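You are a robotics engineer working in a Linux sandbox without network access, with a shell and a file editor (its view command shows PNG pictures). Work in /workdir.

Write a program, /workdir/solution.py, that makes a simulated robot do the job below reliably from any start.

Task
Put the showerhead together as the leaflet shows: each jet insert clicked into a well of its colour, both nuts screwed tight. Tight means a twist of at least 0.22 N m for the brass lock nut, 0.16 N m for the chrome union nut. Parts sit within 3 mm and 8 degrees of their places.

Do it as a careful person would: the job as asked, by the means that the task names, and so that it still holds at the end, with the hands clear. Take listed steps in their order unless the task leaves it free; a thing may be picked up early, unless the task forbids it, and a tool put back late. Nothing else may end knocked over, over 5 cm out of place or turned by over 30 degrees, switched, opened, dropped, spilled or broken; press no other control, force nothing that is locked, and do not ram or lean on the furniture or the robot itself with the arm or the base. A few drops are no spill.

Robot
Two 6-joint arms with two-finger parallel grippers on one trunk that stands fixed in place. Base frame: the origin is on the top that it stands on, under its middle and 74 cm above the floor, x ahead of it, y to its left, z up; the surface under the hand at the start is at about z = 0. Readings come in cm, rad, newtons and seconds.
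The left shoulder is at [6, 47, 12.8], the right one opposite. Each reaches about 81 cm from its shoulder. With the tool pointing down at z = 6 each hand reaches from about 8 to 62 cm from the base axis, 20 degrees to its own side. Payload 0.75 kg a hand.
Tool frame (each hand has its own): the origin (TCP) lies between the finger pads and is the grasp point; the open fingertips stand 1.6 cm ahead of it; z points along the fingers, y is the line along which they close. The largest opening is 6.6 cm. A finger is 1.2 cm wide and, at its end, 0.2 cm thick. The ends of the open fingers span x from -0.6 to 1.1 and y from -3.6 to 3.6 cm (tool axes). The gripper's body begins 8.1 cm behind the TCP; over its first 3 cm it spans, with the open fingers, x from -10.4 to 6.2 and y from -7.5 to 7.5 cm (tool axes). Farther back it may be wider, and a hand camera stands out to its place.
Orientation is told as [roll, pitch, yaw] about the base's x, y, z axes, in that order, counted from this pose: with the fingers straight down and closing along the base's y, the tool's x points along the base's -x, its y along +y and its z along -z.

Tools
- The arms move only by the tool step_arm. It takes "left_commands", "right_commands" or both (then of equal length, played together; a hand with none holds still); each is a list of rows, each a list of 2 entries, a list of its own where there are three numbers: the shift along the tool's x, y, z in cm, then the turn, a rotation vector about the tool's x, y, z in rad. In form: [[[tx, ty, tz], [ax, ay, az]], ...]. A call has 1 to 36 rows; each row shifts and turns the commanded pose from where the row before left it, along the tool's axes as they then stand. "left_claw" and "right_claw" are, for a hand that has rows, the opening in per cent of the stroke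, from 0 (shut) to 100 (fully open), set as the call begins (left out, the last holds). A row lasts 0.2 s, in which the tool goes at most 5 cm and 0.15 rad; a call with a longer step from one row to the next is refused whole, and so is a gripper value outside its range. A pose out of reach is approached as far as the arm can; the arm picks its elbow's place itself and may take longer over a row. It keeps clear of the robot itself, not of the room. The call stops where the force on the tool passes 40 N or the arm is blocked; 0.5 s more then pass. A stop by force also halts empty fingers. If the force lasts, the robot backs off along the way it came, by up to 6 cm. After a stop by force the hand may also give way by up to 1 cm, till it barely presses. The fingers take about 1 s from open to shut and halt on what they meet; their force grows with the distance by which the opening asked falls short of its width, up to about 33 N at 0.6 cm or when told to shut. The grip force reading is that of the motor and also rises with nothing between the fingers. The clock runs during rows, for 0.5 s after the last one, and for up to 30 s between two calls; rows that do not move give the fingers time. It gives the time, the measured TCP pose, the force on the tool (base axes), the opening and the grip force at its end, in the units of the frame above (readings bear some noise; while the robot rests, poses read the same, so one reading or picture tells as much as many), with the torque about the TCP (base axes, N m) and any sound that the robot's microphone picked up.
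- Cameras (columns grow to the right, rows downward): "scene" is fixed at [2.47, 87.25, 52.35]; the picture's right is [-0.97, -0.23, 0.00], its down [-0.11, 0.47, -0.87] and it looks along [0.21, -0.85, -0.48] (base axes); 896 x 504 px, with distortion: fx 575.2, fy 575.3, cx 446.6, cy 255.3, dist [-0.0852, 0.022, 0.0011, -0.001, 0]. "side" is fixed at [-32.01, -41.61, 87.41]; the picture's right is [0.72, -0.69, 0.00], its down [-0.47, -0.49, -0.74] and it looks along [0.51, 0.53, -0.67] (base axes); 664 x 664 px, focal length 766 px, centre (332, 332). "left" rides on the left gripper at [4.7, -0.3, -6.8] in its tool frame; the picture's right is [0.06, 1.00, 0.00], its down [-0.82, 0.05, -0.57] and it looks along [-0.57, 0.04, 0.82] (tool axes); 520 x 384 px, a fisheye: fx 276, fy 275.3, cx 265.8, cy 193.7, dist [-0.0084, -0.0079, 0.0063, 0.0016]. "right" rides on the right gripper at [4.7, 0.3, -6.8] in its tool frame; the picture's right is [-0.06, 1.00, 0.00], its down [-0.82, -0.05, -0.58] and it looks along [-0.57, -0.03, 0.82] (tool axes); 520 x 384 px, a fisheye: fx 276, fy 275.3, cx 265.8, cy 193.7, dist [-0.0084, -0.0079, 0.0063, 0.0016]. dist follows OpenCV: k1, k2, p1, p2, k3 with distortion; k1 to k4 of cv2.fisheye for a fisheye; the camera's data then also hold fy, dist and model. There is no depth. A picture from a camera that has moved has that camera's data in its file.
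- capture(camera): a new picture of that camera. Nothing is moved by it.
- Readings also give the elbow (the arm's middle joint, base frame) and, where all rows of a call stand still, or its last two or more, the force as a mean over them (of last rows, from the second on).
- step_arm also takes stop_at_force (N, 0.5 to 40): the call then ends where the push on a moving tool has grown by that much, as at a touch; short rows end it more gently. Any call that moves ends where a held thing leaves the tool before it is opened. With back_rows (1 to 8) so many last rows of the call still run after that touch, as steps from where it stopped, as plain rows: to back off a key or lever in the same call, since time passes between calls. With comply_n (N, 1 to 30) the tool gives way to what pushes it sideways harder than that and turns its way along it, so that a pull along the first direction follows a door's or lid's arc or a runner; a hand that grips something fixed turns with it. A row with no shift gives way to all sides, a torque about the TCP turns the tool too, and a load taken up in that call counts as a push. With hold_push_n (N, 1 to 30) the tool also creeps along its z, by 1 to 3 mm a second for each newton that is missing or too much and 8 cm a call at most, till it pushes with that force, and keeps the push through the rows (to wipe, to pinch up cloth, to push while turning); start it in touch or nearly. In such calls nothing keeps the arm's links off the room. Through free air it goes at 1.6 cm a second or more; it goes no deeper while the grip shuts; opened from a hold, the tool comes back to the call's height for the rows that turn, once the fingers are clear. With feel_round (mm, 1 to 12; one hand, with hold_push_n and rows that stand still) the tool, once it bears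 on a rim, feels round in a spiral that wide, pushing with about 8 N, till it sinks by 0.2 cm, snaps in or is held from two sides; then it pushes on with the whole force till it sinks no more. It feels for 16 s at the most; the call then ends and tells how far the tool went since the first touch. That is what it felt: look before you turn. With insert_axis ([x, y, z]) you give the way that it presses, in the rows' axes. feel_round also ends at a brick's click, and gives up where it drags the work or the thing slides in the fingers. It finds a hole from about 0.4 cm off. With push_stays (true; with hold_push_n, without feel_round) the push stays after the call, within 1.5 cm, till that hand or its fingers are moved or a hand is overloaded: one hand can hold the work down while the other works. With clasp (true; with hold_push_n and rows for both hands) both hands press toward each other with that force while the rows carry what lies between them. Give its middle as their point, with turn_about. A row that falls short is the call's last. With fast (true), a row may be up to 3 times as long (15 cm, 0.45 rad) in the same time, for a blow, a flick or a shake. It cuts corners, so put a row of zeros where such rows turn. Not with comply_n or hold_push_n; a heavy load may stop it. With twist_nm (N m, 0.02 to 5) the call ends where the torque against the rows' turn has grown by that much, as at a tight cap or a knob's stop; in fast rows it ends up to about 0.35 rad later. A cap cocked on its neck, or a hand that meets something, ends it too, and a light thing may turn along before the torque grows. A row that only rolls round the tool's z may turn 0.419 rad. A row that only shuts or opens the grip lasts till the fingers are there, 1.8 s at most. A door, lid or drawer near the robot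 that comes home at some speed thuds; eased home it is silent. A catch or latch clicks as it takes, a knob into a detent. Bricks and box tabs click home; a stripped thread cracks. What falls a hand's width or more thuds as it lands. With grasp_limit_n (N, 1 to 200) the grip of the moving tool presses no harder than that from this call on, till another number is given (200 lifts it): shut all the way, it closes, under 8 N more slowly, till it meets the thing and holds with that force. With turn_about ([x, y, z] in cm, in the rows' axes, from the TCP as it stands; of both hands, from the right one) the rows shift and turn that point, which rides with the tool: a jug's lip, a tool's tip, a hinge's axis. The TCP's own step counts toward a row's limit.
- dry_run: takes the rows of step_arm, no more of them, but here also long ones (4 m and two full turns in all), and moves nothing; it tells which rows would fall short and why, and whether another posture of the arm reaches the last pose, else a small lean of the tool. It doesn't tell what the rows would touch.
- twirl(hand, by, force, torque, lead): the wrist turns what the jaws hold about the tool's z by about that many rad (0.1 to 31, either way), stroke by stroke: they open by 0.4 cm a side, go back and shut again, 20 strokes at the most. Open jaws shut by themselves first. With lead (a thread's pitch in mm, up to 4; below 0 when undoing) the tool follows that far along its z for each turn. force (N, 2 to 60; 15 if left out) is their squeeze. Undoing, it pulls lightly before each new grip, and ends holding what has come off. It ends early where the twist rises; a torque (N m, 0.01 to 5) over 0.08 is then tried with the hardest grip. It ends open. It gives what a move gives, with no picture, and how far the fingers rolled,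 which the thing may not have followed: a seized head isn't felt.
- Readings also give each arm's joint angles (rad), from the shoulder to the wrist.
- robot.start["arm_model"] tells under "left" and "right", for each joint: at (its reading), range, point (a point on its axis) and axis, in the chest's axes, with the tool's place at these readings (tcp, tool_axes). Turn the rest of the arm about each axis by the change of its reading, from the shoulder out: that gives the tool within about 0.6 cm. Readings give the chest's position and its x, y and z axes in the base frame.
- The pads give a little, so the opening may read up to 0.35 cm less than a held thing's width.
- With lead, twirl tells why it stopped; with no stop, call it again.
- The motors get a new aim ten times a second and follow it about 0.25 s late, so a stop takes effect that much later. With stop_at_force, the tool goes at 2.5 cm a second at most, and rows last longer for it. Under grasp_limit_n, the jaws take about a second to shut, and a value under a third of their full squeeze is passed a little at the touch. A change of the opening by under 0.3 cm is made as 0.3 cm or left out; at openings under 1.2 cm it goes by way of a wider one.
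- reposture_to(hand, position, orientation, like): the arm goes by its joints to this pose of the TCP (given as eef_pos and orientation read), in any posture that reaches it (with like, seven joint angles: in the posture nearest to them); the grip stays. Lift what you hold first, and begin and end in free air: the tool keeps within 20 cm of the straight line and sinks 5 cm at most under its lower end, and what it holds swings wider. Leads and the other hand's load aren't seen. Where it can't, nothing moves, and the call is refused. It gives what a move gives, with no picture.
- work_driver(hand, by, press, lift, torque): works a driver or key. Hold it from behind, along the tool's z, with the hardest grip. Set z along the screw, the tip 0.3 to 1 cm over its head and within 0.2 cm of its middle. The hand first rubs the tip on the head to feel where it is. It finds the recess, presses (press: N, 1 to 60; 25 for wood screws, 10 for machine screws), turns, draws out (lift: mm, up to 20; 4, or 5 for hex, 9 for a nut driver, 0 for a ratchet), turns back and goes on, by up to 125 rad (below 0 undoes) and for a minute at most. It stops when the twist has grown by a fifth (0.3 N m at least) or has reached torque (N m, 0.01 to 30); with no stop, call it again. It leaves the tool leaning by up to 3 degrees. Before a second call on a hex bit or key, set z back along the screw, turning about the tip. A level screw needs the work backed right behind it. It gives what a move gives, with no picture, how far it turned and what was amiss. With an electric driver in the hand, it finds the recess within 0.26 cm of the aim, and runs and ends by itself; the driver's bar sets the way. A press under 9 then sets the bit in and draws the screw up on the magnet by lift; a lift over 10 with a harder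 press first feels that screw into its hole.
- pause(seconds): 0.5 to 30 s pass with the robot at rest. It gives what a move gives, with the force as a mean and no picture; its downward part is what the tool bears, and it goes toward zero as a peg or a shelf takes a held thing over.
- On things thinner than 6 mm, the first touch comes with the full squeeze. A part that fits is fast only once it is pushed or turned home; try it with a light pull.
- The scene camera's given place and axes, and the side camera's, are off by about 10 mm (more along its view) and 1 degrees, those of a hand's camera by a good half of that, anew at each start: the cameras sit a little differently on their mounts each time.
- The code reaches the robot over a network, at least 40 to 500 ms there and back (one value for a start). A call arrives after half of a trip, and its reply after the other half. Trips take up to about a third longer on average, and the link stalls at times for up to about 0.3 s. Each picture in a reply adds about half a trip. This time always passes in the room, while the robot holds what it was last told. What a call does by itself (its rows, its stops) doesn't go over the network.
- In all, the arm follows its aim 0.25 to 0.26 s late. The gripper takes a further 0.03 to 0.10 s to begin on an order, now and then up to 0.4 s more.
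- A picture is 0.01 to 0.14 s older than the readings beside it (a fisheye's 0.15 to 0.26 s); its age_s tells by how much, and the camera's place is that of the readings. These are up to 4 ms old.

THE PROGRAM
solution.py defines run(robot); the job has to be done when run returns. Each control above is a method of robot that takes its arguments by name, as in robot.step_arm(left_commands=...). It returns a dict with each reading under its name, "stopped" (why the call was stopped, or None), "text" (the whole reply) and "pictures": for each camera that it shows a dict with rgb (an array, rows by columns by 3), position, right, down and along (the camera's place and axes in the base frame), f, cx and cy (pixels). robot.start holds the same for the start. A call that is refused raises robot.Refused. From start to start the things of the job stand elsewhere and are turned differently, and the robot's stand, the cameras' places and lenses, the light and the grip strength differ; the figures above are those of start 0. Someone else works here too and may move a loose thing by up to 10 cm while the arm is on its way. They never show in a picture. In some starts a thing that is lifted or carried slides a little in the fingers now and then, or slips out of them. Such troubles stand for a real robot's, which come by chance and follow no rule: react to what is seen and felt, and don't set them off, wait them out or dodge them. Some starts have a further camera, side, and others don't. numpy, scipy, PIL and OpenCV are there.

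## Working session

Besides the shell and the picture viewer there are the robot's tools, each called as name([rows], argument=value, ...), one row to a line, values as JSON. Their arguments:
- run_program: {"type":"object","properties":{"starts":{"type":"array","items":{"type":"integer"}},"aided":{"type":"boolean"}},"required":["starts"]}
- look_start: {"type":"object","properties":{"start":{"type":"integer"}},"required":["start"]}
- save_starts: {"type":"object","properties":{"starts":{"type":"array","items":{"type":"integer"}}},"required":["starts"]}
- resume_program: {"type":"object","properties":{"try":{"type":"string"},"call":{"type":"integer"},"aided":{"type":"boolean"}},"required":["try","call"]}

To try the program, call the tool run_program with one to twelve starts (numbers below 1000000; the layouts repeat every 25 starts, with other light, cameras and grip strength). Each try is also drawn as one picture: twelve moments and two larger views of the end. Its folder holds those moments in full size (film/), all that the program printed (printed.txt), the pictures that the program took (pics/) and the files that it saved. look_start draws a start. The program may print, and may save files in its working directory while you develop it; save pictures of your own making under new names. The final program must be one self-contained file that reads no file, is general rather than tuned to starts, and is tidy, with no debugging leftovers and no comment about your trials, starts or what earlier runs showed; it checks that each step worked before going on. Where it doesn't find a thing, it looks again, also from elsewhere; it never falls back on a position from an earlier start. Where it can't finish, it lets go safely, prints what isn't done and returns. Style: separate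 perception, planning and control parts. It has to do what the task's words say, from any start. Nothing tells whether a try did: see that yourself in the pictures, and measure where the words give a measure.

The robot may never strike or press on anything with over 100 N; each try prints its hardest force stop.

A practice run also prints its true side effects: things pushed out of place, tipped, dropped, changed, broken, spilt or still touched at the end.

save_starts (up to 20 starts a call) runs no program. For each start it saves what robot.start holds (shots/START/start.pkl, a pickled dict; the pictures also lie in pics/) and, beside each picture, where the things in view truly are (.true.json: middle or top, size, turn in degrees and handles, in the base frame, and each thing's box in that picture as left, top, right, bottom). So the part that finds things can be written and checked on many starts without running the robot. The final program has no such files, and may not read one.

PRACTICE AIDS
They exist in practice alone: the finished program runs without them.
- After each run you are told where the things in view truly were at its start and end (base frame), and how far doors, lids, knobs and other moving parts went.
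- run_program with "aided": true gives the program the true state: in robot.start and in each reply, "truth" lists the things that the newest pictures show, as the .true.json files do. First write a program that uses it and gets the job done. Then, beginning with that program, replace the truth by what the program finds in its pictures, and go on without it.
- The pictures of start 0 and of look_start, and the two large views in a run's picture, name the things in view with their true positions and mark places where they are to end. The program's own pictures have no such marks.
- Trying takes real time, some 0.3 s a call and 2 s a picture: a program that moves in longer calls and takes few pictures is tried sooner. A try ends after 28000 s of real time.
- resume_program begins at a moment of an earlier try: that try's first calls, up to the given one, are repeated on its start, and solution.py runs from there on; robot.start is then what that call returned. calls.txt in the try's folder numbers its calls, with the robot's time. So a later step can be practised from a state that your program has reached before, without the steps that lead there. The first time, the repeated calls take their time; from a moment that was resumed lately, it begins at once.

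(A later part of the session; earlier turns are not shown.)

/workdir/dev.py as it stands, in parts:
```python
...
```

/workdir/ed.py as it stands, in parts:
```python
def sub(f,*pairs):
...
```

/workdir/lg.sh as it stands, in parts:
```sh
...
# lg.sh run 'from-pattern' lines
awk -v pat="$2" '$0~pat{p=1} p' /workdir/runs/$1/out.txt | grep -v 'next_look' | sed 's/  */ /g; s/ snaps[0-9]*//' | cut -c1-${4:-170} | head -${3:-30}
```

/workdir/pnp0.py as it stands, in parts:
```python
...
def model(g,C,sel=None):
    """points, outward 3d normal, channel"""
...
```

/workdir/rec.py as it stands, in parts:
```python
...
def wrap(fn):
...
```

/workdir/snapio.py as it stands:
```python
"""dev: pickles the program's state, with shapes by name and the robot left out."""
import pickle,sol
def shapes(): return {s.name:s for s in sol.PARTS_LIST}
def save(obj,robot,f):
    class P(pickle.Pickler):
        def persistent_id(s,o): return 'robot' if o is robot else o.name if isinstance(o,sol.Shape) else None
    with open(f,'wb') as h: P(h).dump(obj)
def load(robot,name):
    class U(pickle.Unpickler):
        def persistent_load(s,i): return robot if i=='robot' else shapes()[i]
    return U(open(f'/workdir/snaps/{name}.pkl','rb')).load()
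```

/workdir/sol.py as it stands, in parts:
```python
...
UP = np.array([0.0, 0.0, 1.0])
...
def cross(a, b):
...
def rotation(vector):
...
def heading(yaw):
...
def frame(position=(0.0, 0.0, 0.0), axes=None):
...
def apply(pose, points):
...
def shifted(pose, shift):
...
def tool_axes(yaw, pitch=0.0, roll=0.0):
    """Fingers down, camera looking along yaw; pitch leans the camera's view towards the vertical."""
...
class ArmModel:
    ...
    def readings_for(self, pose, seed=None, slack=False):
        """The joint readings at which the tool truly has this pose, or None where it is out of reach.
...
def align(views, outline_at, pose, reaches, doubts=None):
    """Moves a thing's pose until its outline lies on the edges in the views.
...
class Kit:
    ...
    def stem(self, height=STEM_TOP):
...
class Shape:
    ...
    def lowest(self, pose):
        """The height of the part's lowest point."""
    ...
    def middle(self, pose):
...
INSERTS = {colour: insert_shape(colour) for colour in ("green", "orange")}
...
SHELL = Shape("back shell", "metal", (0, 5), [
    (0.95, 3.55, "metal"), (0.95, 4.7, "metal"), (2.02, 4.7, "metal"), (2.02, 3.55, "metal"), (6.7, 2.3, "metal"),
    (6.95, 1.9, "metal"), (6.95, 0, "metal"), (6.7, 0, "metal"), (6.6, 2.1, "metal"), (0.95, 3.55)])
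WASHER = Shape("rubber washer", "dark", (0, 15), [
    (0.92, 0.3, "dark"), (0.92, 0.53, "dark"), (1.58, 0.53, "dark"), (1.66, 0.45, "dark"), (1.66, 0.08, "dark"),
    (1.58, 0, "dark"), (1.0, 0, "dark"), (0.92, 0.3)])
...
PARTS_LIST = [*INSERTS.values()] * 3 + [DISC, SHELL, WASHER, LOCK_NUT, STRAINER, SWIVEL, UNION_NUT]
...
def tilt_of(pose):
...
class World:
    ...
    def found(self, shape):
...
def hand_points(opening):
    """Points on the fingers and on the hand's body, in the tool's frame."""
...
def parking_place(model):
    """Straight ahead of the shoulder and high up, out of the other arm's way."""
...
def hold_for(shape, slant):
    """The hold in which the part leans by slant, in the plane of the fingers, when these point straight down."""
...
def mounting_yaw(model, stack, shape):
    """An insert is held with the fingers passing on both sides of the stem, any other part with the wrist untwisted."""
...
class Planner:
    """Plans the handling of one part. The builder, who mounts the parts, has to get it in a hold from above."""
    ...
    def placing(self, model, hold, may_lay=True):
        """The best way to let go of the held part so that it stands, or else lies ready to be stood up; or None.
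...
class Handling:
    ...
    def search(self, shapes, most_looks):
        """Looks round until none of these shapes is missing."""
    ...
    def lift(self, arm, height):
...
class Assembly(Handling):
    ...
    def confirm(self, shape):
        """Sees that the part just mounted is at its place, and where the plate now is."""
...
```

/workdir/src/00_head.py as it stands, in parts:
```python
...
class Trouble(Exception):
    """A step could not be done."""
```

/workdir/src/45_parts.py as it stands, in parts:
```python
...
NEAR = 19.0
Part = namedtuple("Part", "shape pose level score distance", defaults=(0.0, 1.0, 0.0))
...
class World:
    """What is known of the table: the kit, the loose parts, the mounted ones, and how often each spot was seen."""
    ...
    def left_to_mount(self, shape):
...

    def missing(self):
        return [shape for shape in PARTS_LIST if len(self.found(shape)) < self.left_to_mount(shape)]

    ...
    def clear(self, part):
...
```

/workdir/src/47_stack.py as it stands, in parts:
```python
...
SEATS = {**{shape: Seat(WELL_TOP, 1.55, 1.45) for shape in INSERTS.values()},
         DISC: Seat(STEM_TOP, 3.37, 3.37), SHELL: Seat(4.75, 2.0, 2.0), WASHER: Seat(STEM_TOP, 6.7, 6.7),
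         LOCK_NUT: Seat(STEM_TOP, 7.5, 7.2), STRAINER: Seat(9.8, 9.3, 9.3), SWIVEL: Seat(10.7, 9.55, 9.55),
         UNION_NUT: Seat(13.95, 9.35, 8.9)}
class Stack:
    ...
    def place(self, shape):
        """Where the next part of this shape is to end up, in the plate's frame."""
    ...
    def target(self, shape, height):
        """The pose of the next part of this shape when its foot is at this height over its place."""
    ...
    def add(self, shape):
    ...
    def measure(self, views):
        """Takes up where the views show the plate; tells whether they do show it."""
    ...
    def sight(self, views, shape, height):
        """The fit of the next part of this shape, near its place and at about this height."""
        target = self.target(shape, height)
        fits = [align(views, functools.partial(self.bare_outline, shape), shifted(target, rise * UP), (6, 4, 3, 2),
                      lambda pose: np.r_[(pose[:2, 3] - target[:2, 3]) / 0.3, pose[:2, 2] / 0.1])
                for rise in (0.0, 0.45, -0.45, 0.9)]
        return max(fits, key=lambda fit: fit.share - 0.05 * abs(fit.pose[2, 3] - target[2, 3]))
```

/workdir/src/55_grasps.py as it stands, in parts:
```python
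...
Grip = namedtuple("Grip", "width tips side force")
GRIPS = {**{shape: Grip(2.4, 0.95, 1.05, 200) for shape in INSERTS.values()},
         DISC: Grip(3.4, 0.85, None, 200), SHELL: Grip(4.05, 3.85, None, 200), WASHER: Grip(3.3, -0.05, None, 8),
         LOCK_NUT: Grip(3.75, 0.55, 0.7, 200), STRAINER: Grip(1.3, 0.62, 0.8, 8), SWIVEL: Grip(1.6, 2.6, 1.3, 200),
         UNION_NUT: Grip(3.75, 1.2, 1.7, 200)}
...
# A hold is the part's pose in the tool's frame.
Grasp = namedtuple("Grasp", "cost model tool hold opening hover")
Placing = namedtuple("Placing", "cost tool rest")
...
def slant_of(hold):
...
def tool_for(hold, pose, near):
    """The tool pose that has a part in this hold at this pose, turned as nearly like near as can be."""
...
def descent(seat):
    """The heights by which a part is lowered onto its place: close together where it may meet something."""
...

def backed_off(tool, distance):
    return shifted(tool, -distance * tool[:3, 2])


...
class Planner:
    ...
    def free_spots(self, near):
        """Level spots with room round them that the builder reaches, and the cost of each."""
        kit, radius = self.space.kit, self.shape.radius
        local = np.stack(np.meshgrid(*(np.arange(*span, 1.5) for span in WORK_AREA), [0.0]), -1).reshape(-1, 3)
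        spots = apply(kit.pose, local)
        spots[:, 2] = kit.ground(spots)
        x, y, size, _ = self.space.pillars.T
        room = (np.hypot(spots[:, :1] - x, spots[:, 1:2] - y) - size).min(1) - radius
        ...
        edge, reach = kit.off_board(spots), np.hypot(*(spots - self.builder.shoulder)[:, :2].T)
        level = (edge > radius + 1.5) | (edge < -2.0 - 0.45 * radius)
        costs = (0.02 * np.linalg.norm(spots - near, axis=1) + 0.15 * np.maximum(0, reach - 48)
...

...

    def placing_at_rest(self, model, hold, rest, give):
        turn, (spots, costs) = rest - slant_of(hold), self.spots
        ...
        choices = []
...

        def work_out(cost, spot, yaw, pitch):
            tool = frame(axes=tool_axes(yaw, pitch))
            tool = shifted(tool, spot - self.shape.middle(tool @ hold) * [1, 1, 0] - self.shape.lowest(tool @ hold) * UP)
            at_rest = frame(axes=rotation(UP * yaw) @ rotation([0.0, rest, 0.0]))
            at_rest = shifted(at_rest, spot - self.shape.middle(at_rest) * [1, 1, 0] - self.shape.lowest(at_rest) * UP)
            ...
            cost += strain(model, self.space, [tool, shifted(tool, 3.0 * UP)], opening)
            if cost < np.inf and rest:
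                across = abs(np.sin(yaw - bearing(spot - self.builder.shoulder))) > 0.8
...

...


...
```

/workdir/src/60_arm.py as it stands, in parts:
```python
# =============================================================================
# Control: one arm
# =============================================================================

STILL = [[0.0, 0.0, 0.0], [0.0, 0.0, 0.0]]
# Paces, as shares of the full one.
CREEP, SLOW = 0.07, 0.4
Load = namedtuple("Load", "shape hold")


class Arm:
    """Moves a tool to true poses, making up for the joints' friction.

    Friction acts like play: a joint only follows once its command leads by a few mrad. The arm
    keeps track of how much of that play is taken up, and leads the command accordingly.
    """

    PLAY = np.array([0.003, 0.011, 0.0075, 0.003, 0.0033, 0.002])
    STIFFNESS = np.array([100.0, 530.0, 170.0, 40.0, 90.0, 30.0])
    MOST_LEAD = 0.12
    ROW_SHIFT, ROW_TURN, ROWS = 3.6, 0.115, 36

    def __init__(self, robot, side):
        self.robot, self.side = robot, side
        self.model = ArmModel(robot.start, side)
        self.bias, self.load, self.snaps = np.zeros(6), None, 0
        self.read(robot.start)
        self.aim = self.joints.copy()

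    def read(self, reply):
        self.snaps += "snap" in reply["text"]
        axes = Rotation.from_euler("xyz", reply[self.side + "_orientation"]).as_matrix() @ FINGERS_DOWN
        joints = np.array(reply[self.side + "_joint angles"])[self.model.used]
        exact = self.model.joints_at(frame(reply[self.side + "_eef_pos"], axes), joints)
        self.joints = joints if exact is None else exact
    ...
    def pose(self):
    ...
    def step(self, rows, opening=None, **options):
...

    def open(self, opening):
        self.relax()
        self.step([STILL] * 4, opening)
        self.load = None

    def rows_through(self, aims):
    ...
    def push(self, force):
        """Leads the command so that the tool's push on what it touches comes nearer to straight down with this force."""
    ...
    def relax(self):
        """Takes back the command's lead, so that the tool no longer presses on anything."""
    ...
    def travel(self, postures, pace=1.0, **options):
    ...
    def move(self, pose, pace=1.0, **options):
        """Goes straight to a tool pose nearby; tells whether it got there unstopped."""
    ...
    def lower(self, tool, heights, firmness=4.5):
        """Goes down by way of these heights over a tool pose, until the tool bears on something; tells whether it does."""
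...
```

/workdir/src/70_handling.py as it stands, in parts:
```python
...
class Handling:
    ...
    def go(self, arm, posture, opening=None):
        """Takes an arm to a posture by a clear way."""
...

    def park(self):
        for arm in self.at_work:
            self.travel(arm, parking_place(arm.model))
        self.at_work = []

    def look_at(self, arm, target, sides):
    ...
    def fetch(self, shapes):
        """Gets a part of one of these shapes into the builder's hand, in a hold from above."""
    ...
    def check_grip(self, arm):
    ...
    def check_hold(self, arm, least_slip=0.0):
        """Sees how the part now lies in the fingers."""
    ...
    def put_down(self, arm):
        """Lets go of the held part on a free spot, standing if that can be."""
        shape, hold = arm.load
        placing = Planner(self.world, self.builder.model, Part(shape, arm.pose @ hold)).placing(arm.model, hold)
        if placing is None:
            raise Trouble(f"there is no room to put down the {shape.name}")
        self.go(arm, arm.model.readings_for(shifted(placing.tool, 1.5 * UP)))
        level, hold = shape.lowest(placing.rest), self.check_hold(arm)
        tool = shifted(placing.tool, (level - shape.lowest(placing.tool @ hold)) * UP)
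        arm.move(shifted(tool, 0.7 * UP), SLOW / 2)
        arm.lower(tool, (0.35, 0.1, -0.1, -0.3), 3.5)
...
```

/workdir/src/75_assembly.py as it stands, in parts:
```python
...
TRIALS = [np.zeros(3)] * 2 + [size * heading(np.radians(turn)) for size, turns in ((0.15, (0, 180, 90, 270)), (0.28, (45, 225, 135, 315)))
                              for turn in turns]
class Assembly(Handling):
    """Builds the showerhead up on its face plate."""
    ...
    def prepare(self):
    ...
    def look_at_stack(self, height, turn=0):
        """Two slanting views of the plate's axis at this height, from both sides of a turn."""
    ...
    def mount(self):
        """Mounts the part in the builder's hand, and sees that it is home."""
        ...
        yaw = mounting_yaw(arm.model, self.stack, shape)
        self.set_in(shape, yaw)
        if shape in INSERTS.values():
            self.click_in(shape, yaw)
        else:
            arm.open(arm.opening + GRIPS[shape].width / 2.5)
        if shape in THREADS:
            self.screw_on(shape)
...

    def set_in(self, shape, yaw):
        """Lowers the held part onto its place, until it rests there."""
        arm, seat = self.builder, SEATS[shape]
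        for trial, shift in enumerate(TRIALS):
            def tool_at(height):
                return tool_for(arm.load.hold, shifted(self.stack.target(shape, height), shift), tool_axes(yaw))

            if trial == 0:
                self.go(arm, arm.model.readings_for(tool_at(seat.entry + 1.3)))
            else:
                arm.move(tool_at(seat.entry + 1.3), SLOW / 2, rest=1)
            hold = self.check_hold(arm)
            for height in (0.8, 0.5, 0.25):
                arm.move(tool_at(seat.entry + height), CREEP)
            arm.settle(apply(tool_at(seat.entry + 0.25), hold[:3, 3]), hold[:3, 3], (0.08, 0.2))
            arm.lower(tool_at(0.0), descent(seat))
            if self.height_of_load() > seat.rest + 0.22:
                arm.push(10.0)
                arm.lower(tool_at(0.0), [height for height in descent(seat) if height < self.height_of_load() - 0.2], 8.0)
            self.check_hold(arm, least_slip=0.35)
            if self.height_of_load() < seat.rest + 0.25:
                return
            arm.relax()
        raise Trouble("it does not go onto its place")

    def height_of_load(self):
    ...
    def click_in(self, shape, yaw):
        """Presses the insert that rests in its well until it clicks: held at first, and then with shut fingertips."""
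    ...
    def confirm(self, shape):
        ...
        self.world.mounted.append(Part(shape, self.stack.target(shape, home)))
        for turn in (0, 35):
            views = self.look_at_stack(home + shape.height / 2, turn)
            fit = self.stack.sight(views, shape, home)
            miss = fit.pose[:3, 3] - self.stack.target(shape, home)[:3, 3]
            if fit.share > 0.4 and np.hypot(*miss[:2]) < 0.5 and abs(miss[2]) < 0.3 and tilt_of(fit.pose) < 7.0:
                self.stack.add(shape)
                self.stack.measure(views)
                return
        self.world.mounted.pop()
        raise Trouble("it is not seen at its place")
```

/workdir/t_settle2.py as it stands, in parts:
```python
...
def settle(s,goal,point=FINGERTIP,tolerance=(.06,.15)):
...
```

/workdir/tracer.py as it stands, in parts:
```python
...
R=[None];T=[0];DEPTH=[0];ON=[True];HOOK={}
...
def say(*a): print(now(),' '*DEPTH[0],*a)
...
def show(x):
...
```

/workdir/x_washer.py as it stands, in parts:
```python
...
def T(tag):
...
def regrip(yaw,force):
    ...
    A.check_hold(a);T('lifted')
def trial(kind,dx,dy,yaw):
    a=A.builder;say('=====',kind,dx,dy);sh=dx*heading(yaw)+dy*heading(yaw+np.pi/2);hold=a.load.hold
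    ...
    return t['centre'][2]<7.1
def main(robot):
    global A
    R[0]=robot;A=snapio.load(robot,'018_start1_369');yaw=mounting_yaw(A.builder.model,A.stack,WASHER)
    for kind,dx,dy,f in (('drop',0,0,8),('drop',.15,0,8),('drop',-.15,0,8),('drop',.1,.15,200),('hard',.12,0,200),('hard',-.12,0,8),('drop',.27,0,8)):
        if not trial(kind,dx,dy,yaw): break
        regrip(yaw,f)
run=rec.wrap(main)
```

```bash
cd /workdir
(python3 snap.py 018_start3 526 >/dev/null & python3 snap.py 018_start4 368 > /dev/null; wait); python3 snap.py 018_start11 536 548 562 >/dev/null
cat > t_a.py <<'E'
import snapio,time
from tracer import *
for n in ('018_start3_526','018_start4_368'):
    A=snapio.load(None,n);w=A.world
    for p in w.loose: m=p.shape.middle(p.pose);print(p.shape.name,m,round(tilt_of(p.pose)),round(p.score,2))
    p=w.found(SHELL)[0];P=Planner(w,A.builder.model,p);print(len(P.spots[0]),P.spots[0][np.argsort(P.spots[1])[:8]],np.sort(P.spots[1])[:8])
    print(P.placing(A.helper.model,hold_for(SHELL,0)))
E
python3 t_a.py
```

```text
brass swivel [16.34 25.39  2.31] 0 0.91
red strainer [20.43 39.01  1.7 ] 0 0.96
rubber washer [41.99 22.41  1.36] 0 0.77
back shell [ 41.47 -10.79   3.46] 1 0.77
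chrome union nut [26.61 32.79  2.66] 0 0.9
brass lock nut [24.96 25.96  2.26] 0 0.71
29 [[10.47 13.42  0.11]
 [10.47 14.92  0.11]
 [ 8.97 16.42  0.11]
 [39.   34.37  1.01]
 [10.47 16.42  0.11]
 [ 8.97 14.92  0.11]
 [ 8.98 17.92  0.11]
 [39.   32.87  1.01]] [1.18 1.24 1.28 1.39 1.43 1.51 1.53 1.56]
None
back shell [ 38.6  -11.99   3.29] 0 0.73
brass lock nut [19.25 29.06  1.61] 7 0.75
red strainer [25.84 29.11  1.66] 0 0.88
chrome union nut [12.24 25.89  1.67] 0 0.59
rubber washer [41.68 22.39  1.27] 0 0.79
brass swivel [12.74 35.46  0.93] 95 0.83
28 [[36.62 34.23  0.93]
 [38.12 34.23  0.93]
 [36.63 32.73  0.93]
 [ 9.71 13.11  0.03]
 [35.12 34.22  0.93]
 [38.13 32.73  0.93]
 [ 9.7  14.61  0.03]
 [35.13 32.72  0.93]] [1.22 1.41 1.42 1.5  1.55 1.56 1.65 1.68]
None
```

```bash
cd /workdir && cat > t_bias.py <<'E'
import re,glob,sys,numpy as np,collections
num=lambda s:np.array([float(x) for x in re.findall(r'-?\d+\.?\d*',s)])
out=collections.defaultdict(list);SH=collections.defaultdict(list)
for f in sorted(sum([glob.glob(f'runs/{p}_*/out.txt') for p in sys.argv[1:]],[])):
    cur=None;row=[]
    for l in open(f):
        m=re.search(r'\] +mount (.*) P\[(.*)\]',l)
        if m: cur=dict(name=m[1].split()[-1] if 'nut' not in l else m[1].split()[-2],P=num(m[2]),held=None,sight=None);continue
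        if cur is None: continue
        if 'fit_held' in l and cur['held'] is None and 'err' in l: cur['held']=num(re.search(r'err\[(.*?)\]',l)[1])
        if 'sight ->' in l and 'err' in l: cur['sight']=num(re.search(r'err\[(.*?)\]',l)[1]);cur['fit']=num(re.search(r'<fit \[(.*?)\]',l)[1]);cur['share']=float(re.search(r'share([\d.]+)',l)[1])
        if 'measure ->' in l and cur['held'] is not None and cur['sight'] is not None:
            o=cur['P'][:2]-[6,47];o/=np.linalg.norm(o);ax=np.array([o,[-o[1],o[0]]])
            true=cur['fit']-cur['sight'];e=(cur['P']-true)[:2]-cur['held'][:2]
            out[cur['name']].append(np.r_[ax@e,cur['sight'][2]-cur['held'][2]]);row.append(ax@e);SH[cur['name']].append(cur['share']);cur=None
    print(f,np.mean(row,0).round(2),np.std(row,0).round(2))
for k,v in out.items(): print(k,len(v),np.mean(v,0).round(2),np.std(v,0).round(2),'share',min(SH[k]),np.mean(SH[k]).round(2))
E
python3 t_bias.py 017 018
```

```text
runs/017_start19/out.txt [0.01 0.03] [0.06 0.05]
runs/017_start5/out.txt [0.02 0.03] [0.08 0.07]
runs/018_start0/out.txt [-0.06  0.02] [0.09 0.03]
runs/018_start1/out.txt [ 0.04 -0.02] [0.06 0.04]
runs/018_start11/out.txt [0.02 0.01] [0.1  0.08]
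runs/018_start12/out.txt [-0.04 -0.  ] [0.04 0.05]
runs/018_start13/out.txt [-0.04 -0.03] [0.05 0.04]
runs/018_start3/out.txt [-0.05 -0.  ] [0.08 0.06]
runs/018_start4/out.txt [0.03 0.04] [0.08 0.05]
runs/018_start8/out.txt [0.03 0.  ] [0.06 0.11]
insert 60 [ 0.01  0.   -0.03] [0.08 0.05 0.08] share 0.49 0.81
disc 10 [-0.05  0.    0.01] [0.08 0.05 0.03] share 0.62 0.68
shell 8 [-0.01  0.01 -0.16] [0.06 0.04 0.05] share 0.5 0.57
washer 4 [0.04 0.   0.  ] [0.02 0.03 0.03] share 0.58 0.63
lock 4 [-0.09  0.1   0.08] [0.09 0.15 0.03] share 0.7 0.75
strainer 3 [-0.09 -0.    0.35] [0.08 0.09 0.12] share 0.72 0.75
swivel 3 [0.04 0.   0.03] [0.01 0.06 0.02] share 0.76 0.79
union 3 [0.01 0.11 0.01] [0.06 0.12 0.02] share 0.65 0.68
```

```bash
cd /workdir && python3 - <<'E'
from ed import sub
sub('src/47_stack.py',
'''        return max(fits, key=lambda fit: fit.share - 0.05 * abs(fit.pose[2, 3] - target[2, 3]))
''','''        return max(fits, key=lambda fit: fit.share - 0.05 * abs(fit.pose[2, 3] - target[2, 3]))

    def seats(self, shape, pose):
        """Whether the next part of this shape is at its place when it has this pose."""
        miss = pose[:3, 3] - self.target(shape, SEATS[shape].home)[:3, 3]
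        return np.hypot(*miss[:2]) < 0.5 and abs(miss[2]) < 0.3 and tilt_of(pose) < 7.0

    def sight_astray(self, views, shape):
        """The fit of the next part of this shape where it may sit crooked or too high over its place."""
        seat, fits = SEATS[shape], []
        leans = [np.zeros(3)] + [tilt * heading(k * np.pi / 3) for tilt in (0.35, 0.75) for k in range(6)]
        for lean, height in itertools.product(leans, (seat.rest + 0.3, seat.entry - 0.5, seat.entry)):
            middle = shape.middle(self.target(shape, height)) + 0.45 * cross(lean, UP)
            guess = frame(middle - rotation(lean) @ UP * shape.height / 2, rotation(lean))
            fits.append(align(views, shape.outline, guess, (8, 5, 3, 2), lambda pose: (shape.middle(pose) - middle) / 0.5))
        return max(fits, key=lambda fit: fit.share)
''')
sub('src/55_grasps.py',
'''WASHER: Grip(3.3, -0.05, None, 8),''','''WASHER: Grip(3.3, -0.05, 0.27, 8),''',
'''STRAINER: Grip(1.3, 0.62, 0.8, 8)''','''STRAINER: Grip(1.3, 0.62, 0.1, 8)''',
'''np.arange(*span, 1.5) for span''','''np.arange(*span, 1.0) for span''',
'''(edge < -2.0 - 0.45 * radius)''','''(edge < -2.8)''',
'''            tool = shifted(tool, spot - self.shape.middle(tool @ hold) * [1, 1, 0] - self.shape.lowest(tool @ hold) * UP)
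''','''            tool = shifted(tool, spot - self.shape.middle(tool @ hold) * [1, 1, 0])
            tool = lowered(tool, Load(self.shape, hold), spot[2])
''',
'''def backed_off(tool, distance):''','''def lowered(tool, load, level):
    """The tool pose at the height where its load meets a level, or else its fingertips nearly do."""
    tips = apply(tool, hand_points(round(2 * load.shape.radius, 1)))[:, 2].min()
    return shifted(tool, (level - min(load.shape.lowest(tool @ load.hold), tips - 0.25)) * UP)


def backed_off(tool, distance):''',
'''Grasp = namedtuple(''','''Load = namedtuple("Load", "shape hold")
Grasp = namedtuple(''')
sub('src/60_arm.py','''Load = namedtuple("Load", "shape hold")
''','',
'''    def open(self, opening):
        self.relax()
        self.step([STILL] * 4, opening)
        self.load = None
''','''    def let_go(self, opening):
        self.step([STILL] * 4, opening)
        self.load = None

    def open(self, opening):
        self.relax()
        self.let_go(opening)
''')
sub('src/70_handling.py',
'''        tool = shifted(placing.tool, (level - shape.lowest(placing.tool @ hold)) * UP)
''','''        tool = lowered(placing.tool, arm.load, level)
''')
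sub('src/75_assembly.py',
'''        self.set_in(shape, yaw)
        if shape in INSERTS.values():
            self.click_in(shape, yaw)
        else:
            arm.open(arm.opening + GRIPS[shape].width / 2.5)
''','''        self.go(arm, arm.model.readings_for(self.tool_over_place(SEATS[shape].entry + 1.3, yaw)))
        if shape is WASHER:
            self.drop_on(yaw)
        elif shape in INSERTS.values():
            self.set_in(yaw)
            self.click_in(shape, yaw)
        else:
            self.set_in(yaw)
            arm.open(arm.opening + GRIPS[shape].width / 2.5)
''',
'''    def set_in(self, shape, yaw):
        """Lowers the held part onto its place, until it rests there."""
        arm, seat = self.builder, SEATS[shape]
        for trial, shift in enumerate(TRIALS):
            def tool_at(height):
                return tool_for(arm.load.hold, shifted(self.stack.target(shape, height), shift), tool_axes(yaw))

            if trial == 0:
                self.go(arm, arm.model.readings_for(tool_at(seat.entry + 1.3)))
            else:
                arm.move(tool_at(seat.entry + 1.3), SLOW / 2, rest=1)
            hold = self.check_hold(arm)
            for height in (0.8, 0.5, 0.25):
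                arm.move(tool_at(seat.entry + height), CREEP)
            arm.settle(apply(tool_at(seat.entry + 0.25), hold[:3, 3]), hold[:3, 3], (0.08, 0.2))
            arm.lower(tool_at(0.0), descent(seat))
            if self.height_of_load() > seat.rest + 0.22:
                arm.push(10.0)
                arm.lower(tool_at(0.0), [height for height in descent(seat) if height < self.height_of_load() - 0.2], 8.0)
            self.check_hold(arm, least_slip=0.35)
            if self.height_of_load() < seat.rest + 0.25:
                return
            arm.relax()
        raise Trouble("it does not go onto its place")
''','''    def tool_over_place(self, height, yaw, shift=0.0):
        """The tool pose that has the foot of the builder's load at this height over its place."""
        shape, hold = self.builder.load
        return tool_for(hold, shifted(self.stack.target(shape, height), shift), tool_axes(yaw))

    def line_up(self, yaw, shift=0.0, tolerance=0.08):
        """Brings the held part from above to just over what is to guide it; tells whether it is within the tolerance."""
        arm, entry = self.builder, SEATS[self.builder.load.shape].entry
        foot = self.check_hold(arm)[:3, 3]
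        for height in (0.8, 0.5, 0.25):
            arm.move(self.tool_over_place(entry + height, yaw, shift), CREEP)
        goal = apply(self.tool_over_place(entry + 0.22, yaw, shift), foot)
        return any(np.hypot(*arm.settle(goal, foot, (tolerance, 0.2))[:2]) < tolerance for _ in range(3))

    def drop_on(self, yaw):
        """Lets the washer fall round the stem. Pushed down in the fingers, it would tip between them and jam."""
        self.line_up(yaw, tolerance=0.05)
        self.check_grip(self.builder)
        self.builder.let_go(self.builder.opening + 1.3)

    def set_in(self, yaw):
        """Lowers the held part onto its place, until it rests there."""
        arm, seat = self.builder, SEATS[self.builder.load.shape]
        for shift in TRIALS:
            self.line_up(yaw, shift)
            tool = self.tool_over_place(0.0, yaw, shift)
            arm.lower(tool, descent(seat))
            if self.height_of_load() > seat.rest + 0.22:
                arm.push(10.0)
                arm.lower(tool, [height for height in descent(seat) if height < self.height_of_load() - 0.2], 8.0)
            self.check_hold(arm, least_slip=0.35)
            if self.height_of_load() < seat.rest + 0.25:
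                return
            arm.relax()
            arm.move(self.tool_over_place(seat.entry + 1.3, yaw), SLOW / 2, rest=1)
        raise Trouble("it does not go onto its place")
''',
'''        for turn in (0, 35):
            views = self.look_at_stack(home + shape.height / 2, turn)
            fit = self.stack.sight(views, shape, home)
            miss = fit.pose[:3, 3] - self.stack.target(shape, home)[:3, 3]
            if fit.share > 0.4 and np.hypot(*miss[:2]) < 0.5 and abs(miss[2]) < 0.3 and tilt_of(fit.pose) < 7.0:
                self.stack.add(shape)
                self.stack.measure(views)
                return
        self.world.mounted.pop()
        raise Trouble("it is not seen at its place")
''','''        for turn, least in ((0, 0.4), (35, 0.4), (-35, 0.3)):
            views = self.look_at_stack(home + shape.height / 2, turn)
            fit = self.stack.sight(views, shape, home)
            if fit.share < least or not self.stack.seats(shape, fit.pose):
                fit = self.stack.sight_astray(views, shape)
            if fit.share > least and self.stack.seats(shape, fit.pose):
                self.stack.add(shape)
                self.stack.measure(views)
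                return
            if fit.share > 0.55:
                break
        self.world.mounted.pop()
        if fit.share > least:
            self.world.loose.append(Part(shape, fit.pose, shape.lowest(fit.pose), World.FOUND + 0.01, NEAR))
        raise Trouble("it sits crooked" if fit.share > least else "it is not seen at its place")
''')
open('/workdir/src/80_job.py','w').write('''# =============================================================================
# The job
# =============================================================================

def mount_next(assembly):
    """Mounts the part that is next in the leaflet's order, the inserts in any order; tells whether that worked."""
    left = assembly.world.to_mount()
    shapes = [shape for shape in INSERTS.values() if shape in left] or left[:1]
    for _ in range(5):
        try:
            assembly.fetch(shapes)
            assembly.mount()
            return True
        except Trouble as trouble:
            print(f"{' or '.join(shape.name for shape in shapes)}: {trouble}")
    return False


def build(assembly):
    while assembly.world.to_mount() and mount_next(assembly):
        pass


def run(robot):
    assembly = Assembly(robot)
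    try:
        assembly.prepare()
        build(assembly)
    except Trouble as trouble:
        print(trouble)
    assembly.finish()
    left = [shape.name for shape in assembly.world.to_mount()]
    print("Not mounted: " + ", ".join(left) if left else "The showerhead is put together.")
''')
sub('src/45_parts.py','''    def missing(self):''','''    def to_mount(self):
        return [shape for shape in dict.fromkeys(PARTS_LIST) if self.left_to_mount(shape)]

    def missing(self):''')
sub('src/70_handling.py','''    def park(self):
        for arm in self.at_work:
            self.travel(arm, parking_place(arm.model))
        self.at_work = []
''','''    def finish(self):
        """Puts down what is still held, and takes the hands clear."""
        for arm in self.arms:
            with contextlib.suppress(Trouble):
                if arm.load is not None:
                    self.put_down(arm)
            with contextlib.suppress(Trouble):
                if arm in self.at_work:
                    self.travel(arm, parking_place(arm.model))
''',
'''        placing = Planner(self.world, self.builder.model, Part(shape, arm.pose @ hold)).placing(arm.model, hold)
        if placing is None:
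''','''        planner = Planner(self.world, self.builder.model, Part(shape, arm.pose @ hold))
        placing = planner.placing(arm.model, hold) or planner.any_placing(arm.model, hold)
        if placing is None:
''')
sub('src/55_grasps.py','''    def placing_at_rest(self, model, hold, rest, give):''','''    def any_placing(self, model, hold):
        """A way to let go of the held part with the fingers straight down, however it comes to rest; or None."""
        return self.placing_at_rest(model, hold, slant_of(hold), 1.0, for_good=True)

    def placing_at_rest(self, model, hold, rest, give, for_good=False):''',
'''            if cost < np.inf and rest:''','''            if cost < np.inf and rest and not for_good:''')
E
python3 build.py; python3 t_a.py | grep -v '^ \|^brass\|^red\|^rub\|^chr' | cut -c1-200; cat t_plan.py
```

```text
2117 lines
back shell [ 41.47 -10.79   3.46] 1 0.77
100 [[10.47 13.92  0.11]
Placing(cost=np.float64(1.8602676461218568), tool=array([[-0.38, -0.92,  0.  , 23.53],
back shell [ 38.6  -11.99   3.29] 0 0.73
96 [[35.61 37.72  0.93]
Placing(cost=np.float64(1.8284681025744702), tool=array([[-0.37, -0.93,  0.  , 22.88],
from dev import *
import json,glob,time
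ALL={a.name:a for a in PARTS_LIST}
def layout(s):
    T={}
    for f in sorted(glob.glob(f'shots/{s}/pics/*.true.json')):
        for t in json.load(open(f))['things']: T[(t['name'],tuple(t['centre']))]=t
    st=pickle.load(open(f'shots/{s}/start.pkl','rb'));M=[ArmModel(st,h) for h in('left','right')]
    w=World([m.shoulder for m in M]);w.kit=Kit([29.2 if s==0 else 34.2,10,0,0],['green','orange']*3)
    for t in T.values():
        if t['name'] not in ALL: continue
        sh=ALL[t['name']];c=np.array(t['centre'],float);l=c[:2]-w.kit.place[:2]-BOARD_MIDDLE;k=np.argmax(np.abs(l)-BOARD_HALF)
        h=bearing(np.eye(2)[k]*np.sign(l[k]));R=rotation(UP*h)@rotation([0,np.radians(t['tilt']),0])
        w.loose.append(Part(sh,frame(c-R[:,2]*sh.height/2,R)))
    return w,M
if __name__=='__main__':
  POSES=[]
  for s in map(int,sys.argv[1:]) if sys.argv[1:] else range(25):
    w,M=layout(s);o=[];t0=time.time()
    for sh in PARTS_LIST:
        gs=[(Planner(w,M[0],p).grasp(M,p.pose),p) for p in w.found(sh)];gs=[g for g in gs if g[0]] 
        if not gs: o.append('NONE '+sh.name);continue
        g,p=min(gs,key=lambda g:g[0].cost);txt=sh.name.split()[-1][:3]+f"({p.pose[0,3]:.0f},{p.pose[1,3]:.0f},t{tilt_of(p.pose):.0f})";show=tilt_of(p.pose)>3 or sh is SHELL and s<2
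        for k in range(4):
            pl=Planner(w,M[0],p);g=pl.grasp(M,p.pose)
            if g is None: txt+=' NONE';show=True;break
            sl=np.degrees(slant_of(g.hold));txt+=f" {'LR'[M.index(g.model)]}s{sl:.0f}a{angle_between(g.tool[:3,2],-UP):.0f}c{g.cost:.1f}";w.forget(p);POSES.append((s,M.index(g.model),g.tool,g.opening))
            direct=g.model is M[0] and abs(sl)<1
            show|=g.cost>(1 if direct else 3.6) or abs(sl)>1
            if direct: break
            q=pl.placing(g.model,g.hold);p=Part(sh,q.rest);w.loose.append(p);txt+=f">({q.rest[0,3]:.0f},{q.rest[1,3]:.0f},t{tilt_of(q.rest):.0f}b{angle_between(q.tool[:3,2],-UP):.0f})";POSES.append((s,M.index(g.model),q.tool,g.opening))
        if show: o.append(txt)
    print(s,round(time.time()-t0,1),' | '.join(o))
  pickle.dump(POSES,open('/tmp/poses.pkl','wb'))
```

```bash
cd /workdir && (timeout 500 python3 t_plan.py 11 12 3 4 > /tmp/p1.txt 2>&1 & timeout 500 python3 t_plan.py 1 6 7 18 > /tmp/p2.txt 2>&1; wait); cat /tmp/p1.txt /tmp/p2.txt
```

```text
11 1.7 she(39,-12,t0) Rs-0a0c3.8>(23,-5,t0b0) Ls-0a0c0.0 | str(24,41,t44) Ls-0a44c5.6
12 37.5 dis(40,41,t9) Ls-0a9c0.1 | she(39,-12,t0) Rs-0a0c3.8>(23,-5,t0b0) Ls-0a0c0.0 | nut(27,42,t19) Ls-0a19c0.4 | str(19,27,t29) Ls-0a29c0.7 | swi(17,38,t98) Ls-120a22c8.9>(26,32,t98b14) Ls-54a44c5.7>(26,32,t0b38) Ls-0a0c0.0
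3 9.5 ins(31,-22,t31) Rs-20a11c4.1>(23,1,t0b6) Ls-0a0c0.0 | ins(18,-19,t90) Rs54a36c5.4>(23,1,t0b26) Ls-0a0c0.0 | ins(18,6,t90) Ls-62a28c4.9>(16,10,t0b34) Ls-0a0c0.0 | she(41,-10,t0) Rs-0a0c3.8>(23,-5,t0b0) Ls-0a0c0.0
4 36.4 ins(19,-9,t28) Ls-0a28c0.6 | ins(31,-22,t27) Rs-20a7c4.0>(23,1,t0b6) Ls-0a0c0.0 | ins(8,5,t0) Ls-0a0c2.9 | she(39,-12,t0) Rs-0a0c3.8>(23,-5,t0b0) Ls-0a0c0.0 | swi(15,36,t98) Ls-135a37c9.2>(23,28,t98b30) Ls-54a44c5.7>(23,28,t0b38) Ls-0a0c0.0
1 55.4 ins(19,-2,t30) Ls-0a30c0.7 | she(39,-12,t0) Rs-0a0c3.8>(23,-5,t0b0) Ls-0a0c0.0 | swi(29,45,t98) Ls90a8c7.2>(29,47,t98b8) Ls-54a44c5.8>(30,46,t0b38) Ls-0a0c0.0
6 58.1 she(39,-12,t0) Rs-0a0c3.8>(23,-5,t0b0) Ls-0a0c0.0 | swi(35,45,t98) Ls-105a7c7.2>(39,46,t98b7) Ls-54a44c5.9>(39,46,t0b38) Ls-0a0c0.0
7 39.5 ins(18,-14,t90) Rs62a28c5.3>(23,1,t0b34) Ls-0a0c0.0 | she(39,-12,t0) Rs-0a0c3.8>(23,-5,t0b0) Ls-0a0c0.0 | swi(16,24,t98) Ls-54a44c5.7>(16,24,t0b38) Ls-0a0c0.0
18 41.8 ins(18,-23,t90) Rs54a36c5.5>(23,1,t0b26) Ls-0a0c0.0 | dis(40,41,t8) Ls-0a8c0.1 | she(39,-12,t0) Rs-0a0c3.8>(23,-5,t0b0) Ls-0a0c0.0 | swi(15,35,t98) Ls-120a22c7.8>(25,31,t98b14) Ls-54a44c5.7>(25,31,t0b38) Ls-0a0c0.0
```

```bash
cd /workdir && python3 - <<'E'
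s=open('x_washer.py').read()
s=s[:s.index('def trial(')]+'''def main(robot):
    global A
    R[0]=robot;A=snapio.load(robot,'018_start1_369');a=A.builder;yaw=mounting_yaw(a.model,A.stack,WASHER);zero=np.array([.08,-.08,0])
    for dx,dy in ((.12,0),(-.12,0),(0,.15),(.19,0),(-.19,0),(0,-.23),(.26,0),(-.36,0)):
        say('=====',dx,dy);A.line_up(yaw,zero+dx*heading(yaw)+dy*heading(yaw+np.pi/2),.05);T('over');a.let_go(4.6);t=T('let go')
        if t['centre'][2]>7.1: break
        regrip(yaw,8)
    A.lift(a,3.5)
    try: A.confirm(WASHER)
    except Trouble as e: say(e,show(A.world.loose[-1]));say(mount_next(A))
run=rec.wrap(main)
'''
open('x_washer.py','w').write(s)
E
cp x_washer.py solution.py
```

```text
(no output)
```

resume_program(try="018_start1", call=369, aided=true)

```text
start 1: the program ran to its end; ended at 1322 s after 221 calls; force stops 0; side effects: none; picture: runs/020_start1/film.png
truly, at the start (base frame, cm): spreader disc middle [38.6, 39.5, 1.8], turned -59.0 degrees; back shell middle [39.2, -11.5, 3.3], turned -90.0 degrees; rubber washer middle [41.5, 22.5, 2.1], turned -90.0 degrees; red strainer middle [7.7, 23.9, 0.7], turned -35.0 degrees; brass swivel middle [28.8, 46.7, 1.1], turned 8.0 degrees; orange jet insert middle [14.1, 2.9, 1.0], turned 118.0 degrees; green jet insert middle [28.0, -2.5, 1.9], turned -90.0 degrees; orange jet insert middle [18.4, -1.9, 1.4], turned -167.0 degrees; green jet insert middle [21.6, -19.2, 1.9], turned -70.0 degrees; orange jet insert middle [20.8, 14.4, 1.9], turned -24.0 degrees; green jet insert middle [20.7, 9.6, 1.9], turned 164.0 degrees; brass lock nut middle [26.3, 35.9, 2.2], turned 174.0 degrees; chrome union nut middle [23.4, 23.5, 2.5], turned -178.0 degrees;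 orange t-shirt middle [35.6, 61.8, 3.2], its own corners (two of the hem, then the upper outer ends) [[36.0, 53.9, 0.1], [35.2, 61.1, 0.1], [45.4, 66.7, 0.1], [27.9, 56.3, 0.1]], the middle of its top edge [37.9, 70.2, 0.5], 20% lying open; face plate middle [33.1, 10.0, 4.6], turned -90.0 degrees; blue work board middle [33.0, 10.0, 1.1], turned -90.0 degrees
truly, at the end (base frame, cm): back shell middle [34.1, 9.9, 4.4], turned -56.0 degrees; rubber washer middle [33.8, 10.2, 8.0], turned 42.0 degrees; red strainer middle [7.7, 23.9, 0.7], turned -35.0 degrees; brass swivel middle [28.8, 46.7, 1.1], turned 8.0 degrees; brass lock nut middle [26.3, 35.9, 2.2], turned 174.0 degrees; chrome union nut middle [23.4, 23.5, 2.5], turned -178.0 degrees; face plate middle [33.1, 9.9, 4.6], turned -90.0 degrees; blue work board middle [33.0, 10.0, 1.1], turned -90.0 degrees; showerhead leaflet middle [60.8, 4.0, 13.3], turned -92.0 degrees; blue cartridge middle [26.0, 16.5, -17.7], turned -90.0 degrees; red scrap tray middle [20.0, 6.5, -19.8], turned -90.0 degrees; brown cartridge middle [14.0, 16.5, -17.7], turned -90.0 degrees; basin tap middle [19.4, 31.5, -15.2], turned -90.0 degrees; green work board middle [20.0, 31.5, -21.5], turned -90.0 degrees
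```

```bash
cd /workdir && cat runs/020_start1/out.txt | sed 's/  */ /g; s/ snaps[0-9]*//; s/shell \[[^]]*\]//' | grep -v 'shut\|lifted' | cut -c1-170 | head -70
```

```text
[0 t842] ===== 0.12 0
[1 t842] fit_held -> [0.09 0.01 1.73] sl-2.9 => [0.1 0.01 1.73] sl-2.8 share0.73 err[-0.14 0.11 -0.09] T3
[5 t842] TRUE over ([34.1, 10.0, 8.9], 2, -108.0)  foot[34.01 9.96 8.6 ] F[-0.5 -0.7 0.6] o3.23
[7 t842] TRUE let go ([34.1, 10.1, 7.0], 0, -106.0)  tip[33.92 10.28 8.45] F[-0.52 0.44 0.48] o4.62
[17 t862] fit_held -> [0.38 0.01 1.84] sl0.3 => [0.18 0.02 1.82] sl-0.7 share0.69 err[-0.11 0.12 -0. ] T0
[18 t862] ===== -0.12 0
[19 t862] fit_held -> [0.18 0.02 1.82] sl-0.7 => [0.17 0.02 1.83] sl-1.2 share0.73 err[-0.22 0.08 -0.04] T0
[23 t862] TRUE over ([33.9, 10.2, 8.9], 2, -106.0)  foot[33.85 10.16 8.58] F[ 1.5 -2.3 0.2] o3.21
[25 t862] TRUE let go ([33.9, 10.1, 8.0], 32, -105.0)  tip[33.69 10.2 8.84] F[ 1.96 -2.7 0.28] o4.62
[31 t862] sight -> <fit [33.89 10.18 7.73] t24.6 share0.65> err[-0.12 0.11 -0.02] T32
[31 t862] it sits crooked <rubber washer [33.75 10.21 7.99] t31 h164 s0.56 d19 err[-0.15 0.11 -0.01] T32>
[31 t862] take <rubber washer [33.75 10.21 7.99] t31 h164 s0.56 d19 err[-0.15 0.11 -0.01] T32><grasp c1.2 L slant-0 tilt31 yaw164>
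[34 t862] inspect -> <rubber washer [33.73 10.23 7.88] t28 h164 s0.79 d11 err[-0.17 0.13 -0.12] T32>
[45 t926] fit_held -> [0.22 0. 1.53] sl-0.0 => [0.39 0.02 1.57] sl1.5 share0.77 err[-0.25 0.07 -0.04] T32
[45 t926] mount rubber washer P[33.86 10.17 6.73]
[48 t926] fit_held -> [0.39 0.02 1.57] sl1.5 => [0.4 0.02 1.56] sl2.4 share0.72 err[-0.16 0.05 -0.02] T3
[65 t926] sight -> <fit [33.94 10.14 7.71] t20.3 share0.72> err[-0.14 0.08 0.06] T21
[65 t926] mount TROUBLE it sits crooked
rubber washer: it sits crooked
[65 t926] take <rubber washer [33.85 10.18 7.96] t22 h153 s0.56 d19 err[-0.15 0.08 0.06] T21><grasp c1.0 L slant-0 tilt22 yaw153>
[67 t926] inspect -> <rubber washer [33.83 10.17 7.89] t18 h156 s0.68 d11 err[-0.17 0.07 -0.01] T21>
[77 t998] fit_held -> [0.23 0. 1.42] sl0.1 => [0.38 0.02 1.46] sl1.7 share0.73 err[-0.21 0.13 -0.04] T21
[77 t998] mount rubber washer P[33.86 10.17 6.73]
[80 t998] fit_held -> [0.38 0.02 1.46] sl1.7 => [0.39 0.02 1.45] sl2.1 share0.70 err[-0.16 0.05 0.01] T2
[90 t998] sight -> <fit [34. 10.22 7.28] t6.4 share0.38> err[ 0.08 0.01 -0.46] T43
[90 t998] mount TROUBLE it sits crooked
rubber washer: it sits crooked
[90 t998] take <rubber washer [33.73 10.28 8.01] t42 h141 s0.56 d19 err[-0.17 0.08 0.01] T43><grasp c1.7 L slant-0 tilt42 yaw141>
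[92 t998] inspect -> <rubber washer [33.68 10.29 7.96] t42 h143 s0.79 d11 err[-0.22 0.09 -0.04] T43>
[99 t1053] fit_held -> [ 0.25 -0. 1.58] sl-0.2 => [0.34 0.01 1.65] sl0.8 share0.72 err[-0.27 0.07 -0.08] T44
[99 t1053] mount rubber washer P[33.86 10.17 6.73]
[102 t1053] fit_held -> [0.34 0.01 1.65] sl0.8 => [0.35 0.01 1.63] sl1.3 share0.69 err[-0.2 0.02 0.01] T2
[111 t1085] settle -> [ 0.03 -0.02 -0.14]
[118 t1085] sight -> <fit [34. 10.28 6.65] t13.3 share0.36> err[ 0.16 0.08 -1.09] T45
[118 t1085] mount TROUBLE it sits crooked
rubber washer: it sits crooked
[118 t1085] take <rubber washer [33.7 10.26 8.01] t44 h130 s0.56 d19 err[-0.2 0.06 0.01] T45><grasp c4.0 L slant-46 tilt2 yaw-50>
[120 t1085] inspect -> <rubber washer [33.74 10.26 7.96] t34 h132 s0.71 d12 err[-0.16 0.06 -0.04] T45>
[126 t1118] settle -> [-0.02 -0.04 0.12]
[130 t1122] fit_held -> [ 0.15 -0. 1.21] sl-45.8 => [-0.01 0.01 1.14] sl-52.4 share0.63 err[-0.21 0.05 0.04] T44
[130 t1122] put_down foot[33.87 10.06 11.1 ] F[ 0.5 -0.5 -1.5] o3.17
[132 t1122] fit_held -> [-0.01 0.01 1.14] sl-52.4 => [-0.04 0.01 1.17] sl-52.6 share0.80 err[-0.24 0.05 -0.03] T47
[137 t1143] lower -> True foot[32.26 24.81 1.8 ] F[ 0.15 -0.51 4.9 ] o3.17
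[143 t1143] inspect -> <rubber washer [32.4 24.72 1.17] t0 h-60 s0.66 d17 err[-0.3 0.12 -0.03] T0>
[143 t1143] take <rubber washer [32.4 24.72 1.17] t0 h-60 s0.66 d17 err[-0.3 0.12 -0.03] T0><grasp c0.4 L slant-0 tilt0 yaw-40>
[145 t1143] inspect -> <rubber washer [32.44 24.69 1.23] t0 h-132 s0.75 d11 err[-0.26 0.09 0.03] T0>
[152 t1168] fit_held -> [0.21 0. 1.86] sl0.1 => [-0.04 0.01 1.85] sl-0.8 share0.40 err[-0.23 0.06 -0.02] T0
[152 t1168] mount rubber washer P[33.86 10.17 6.73]
[154 t1168] fit_held -> [-0.04 0.01 1.85] sl-0.8 => [-0.24 -0.03 2.14] sl-5.3 share0.37 err[-0.04 -0.13 -0.37] T1
[170 t1168] sight -> <fit [33.94 10.26 6.48] t7.3 share0.35> err[ 0.18 -0.04 -1.26] T46
[170 t1168] mount TROUBLE it sits crooked
rubber washer: it sits crooked
[170 t1168] take <rubber washer [33.62 10.41 7.98] t44 h127 s0.56 d19 err[-0.18 0.11 -0.02] T46><grasp c4.1 L slant-46 tilt2 yaw-53>
[172 t1168] inspect -> <rubber washer [33.65 10.43 7.99] t43 h127 s0.72 d12 err[-0.15 0.13 -0.01] T46>
[179 t1227] fit_held -> [ 0.07 -0. 1.25] sl-46.2 => [-0.16 0.02 1.05] sl-45.9 share0.70 err[-0.19 0.01 0.01] T45
[179 t1227] put_down foot[33.81 10.31 11.26] F[-0.1 -0.5 -1.6] o3.17
[181 t1227] fit_held -> [-0.16 0.02 1.05] sl-45.9 => [-0.15 0.02 1.02] sl-45.4 share0.81 err[-0.24 0.1 -0.03] T40
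[185 t1245] lower -> True foot[32.17 24.89 1.86] F[ 0.78 -0.38 4.53] o3.17
[191 t1245] inspect -> <rubber washer [32.37 24.77 1.2 ] t0 h-47 s0.67 d17 err[-0.23 0.07 0. ] T0>
[191 t1245] take <rubber washer [32.37 24.77 1.2 ] t0 h-47 s0.67 d17 err[-0.23 0.07 0. ] T0><grasp c0.4 L slant-0 tilt0 yaw-40>
[193 t1245] inspect -> <rubber washer [32.35 24.77 1.21] t0 h-140 s0.79 d11 err[-0.25 0.07 0.01] T0>
[200 t1276] take TROUBLE the fingers missed it
rubber washer: the fingers missed it
[200 t1276] take <rubber washer [32.34 24.77 1.21] t0 h-140 s0.79 d11 err[-0.36 0.07 0.01] T0><grasp c0.4 L slant-0 tilt0 yaw-85>
[202 t1276] inspect -> <rubber washer [32.41 24.8 1.22] t0 h106 s0.70 d11 err[-0.29 0.1 0.02] T0>
[209 t1290] fit_held -> [0.25 0. 1.95] sl-0.1 => [ 0.03 -0.01 1.95] sl-1.1 share0.43 err[-0.29 0.03 -0.11] T0
[209 t1290] mount rubber washer P[33.86 10.17 6.73]
[211 t1290] fit_held -> [ 0.03 -0.01 1.95] sl-1.1 => [-0.02 -0. 2. ] sl-1.3 share0.37 err[-0.13 -0.04 -0.17] T1
[221 t1290] sight -> <fit [33.95 10.19 7.24] t6.1 share0.36> err[ 0.13 -0.01 -0.5 ] T46
[221 t1290] mount TROUBLE it sits crooked
```

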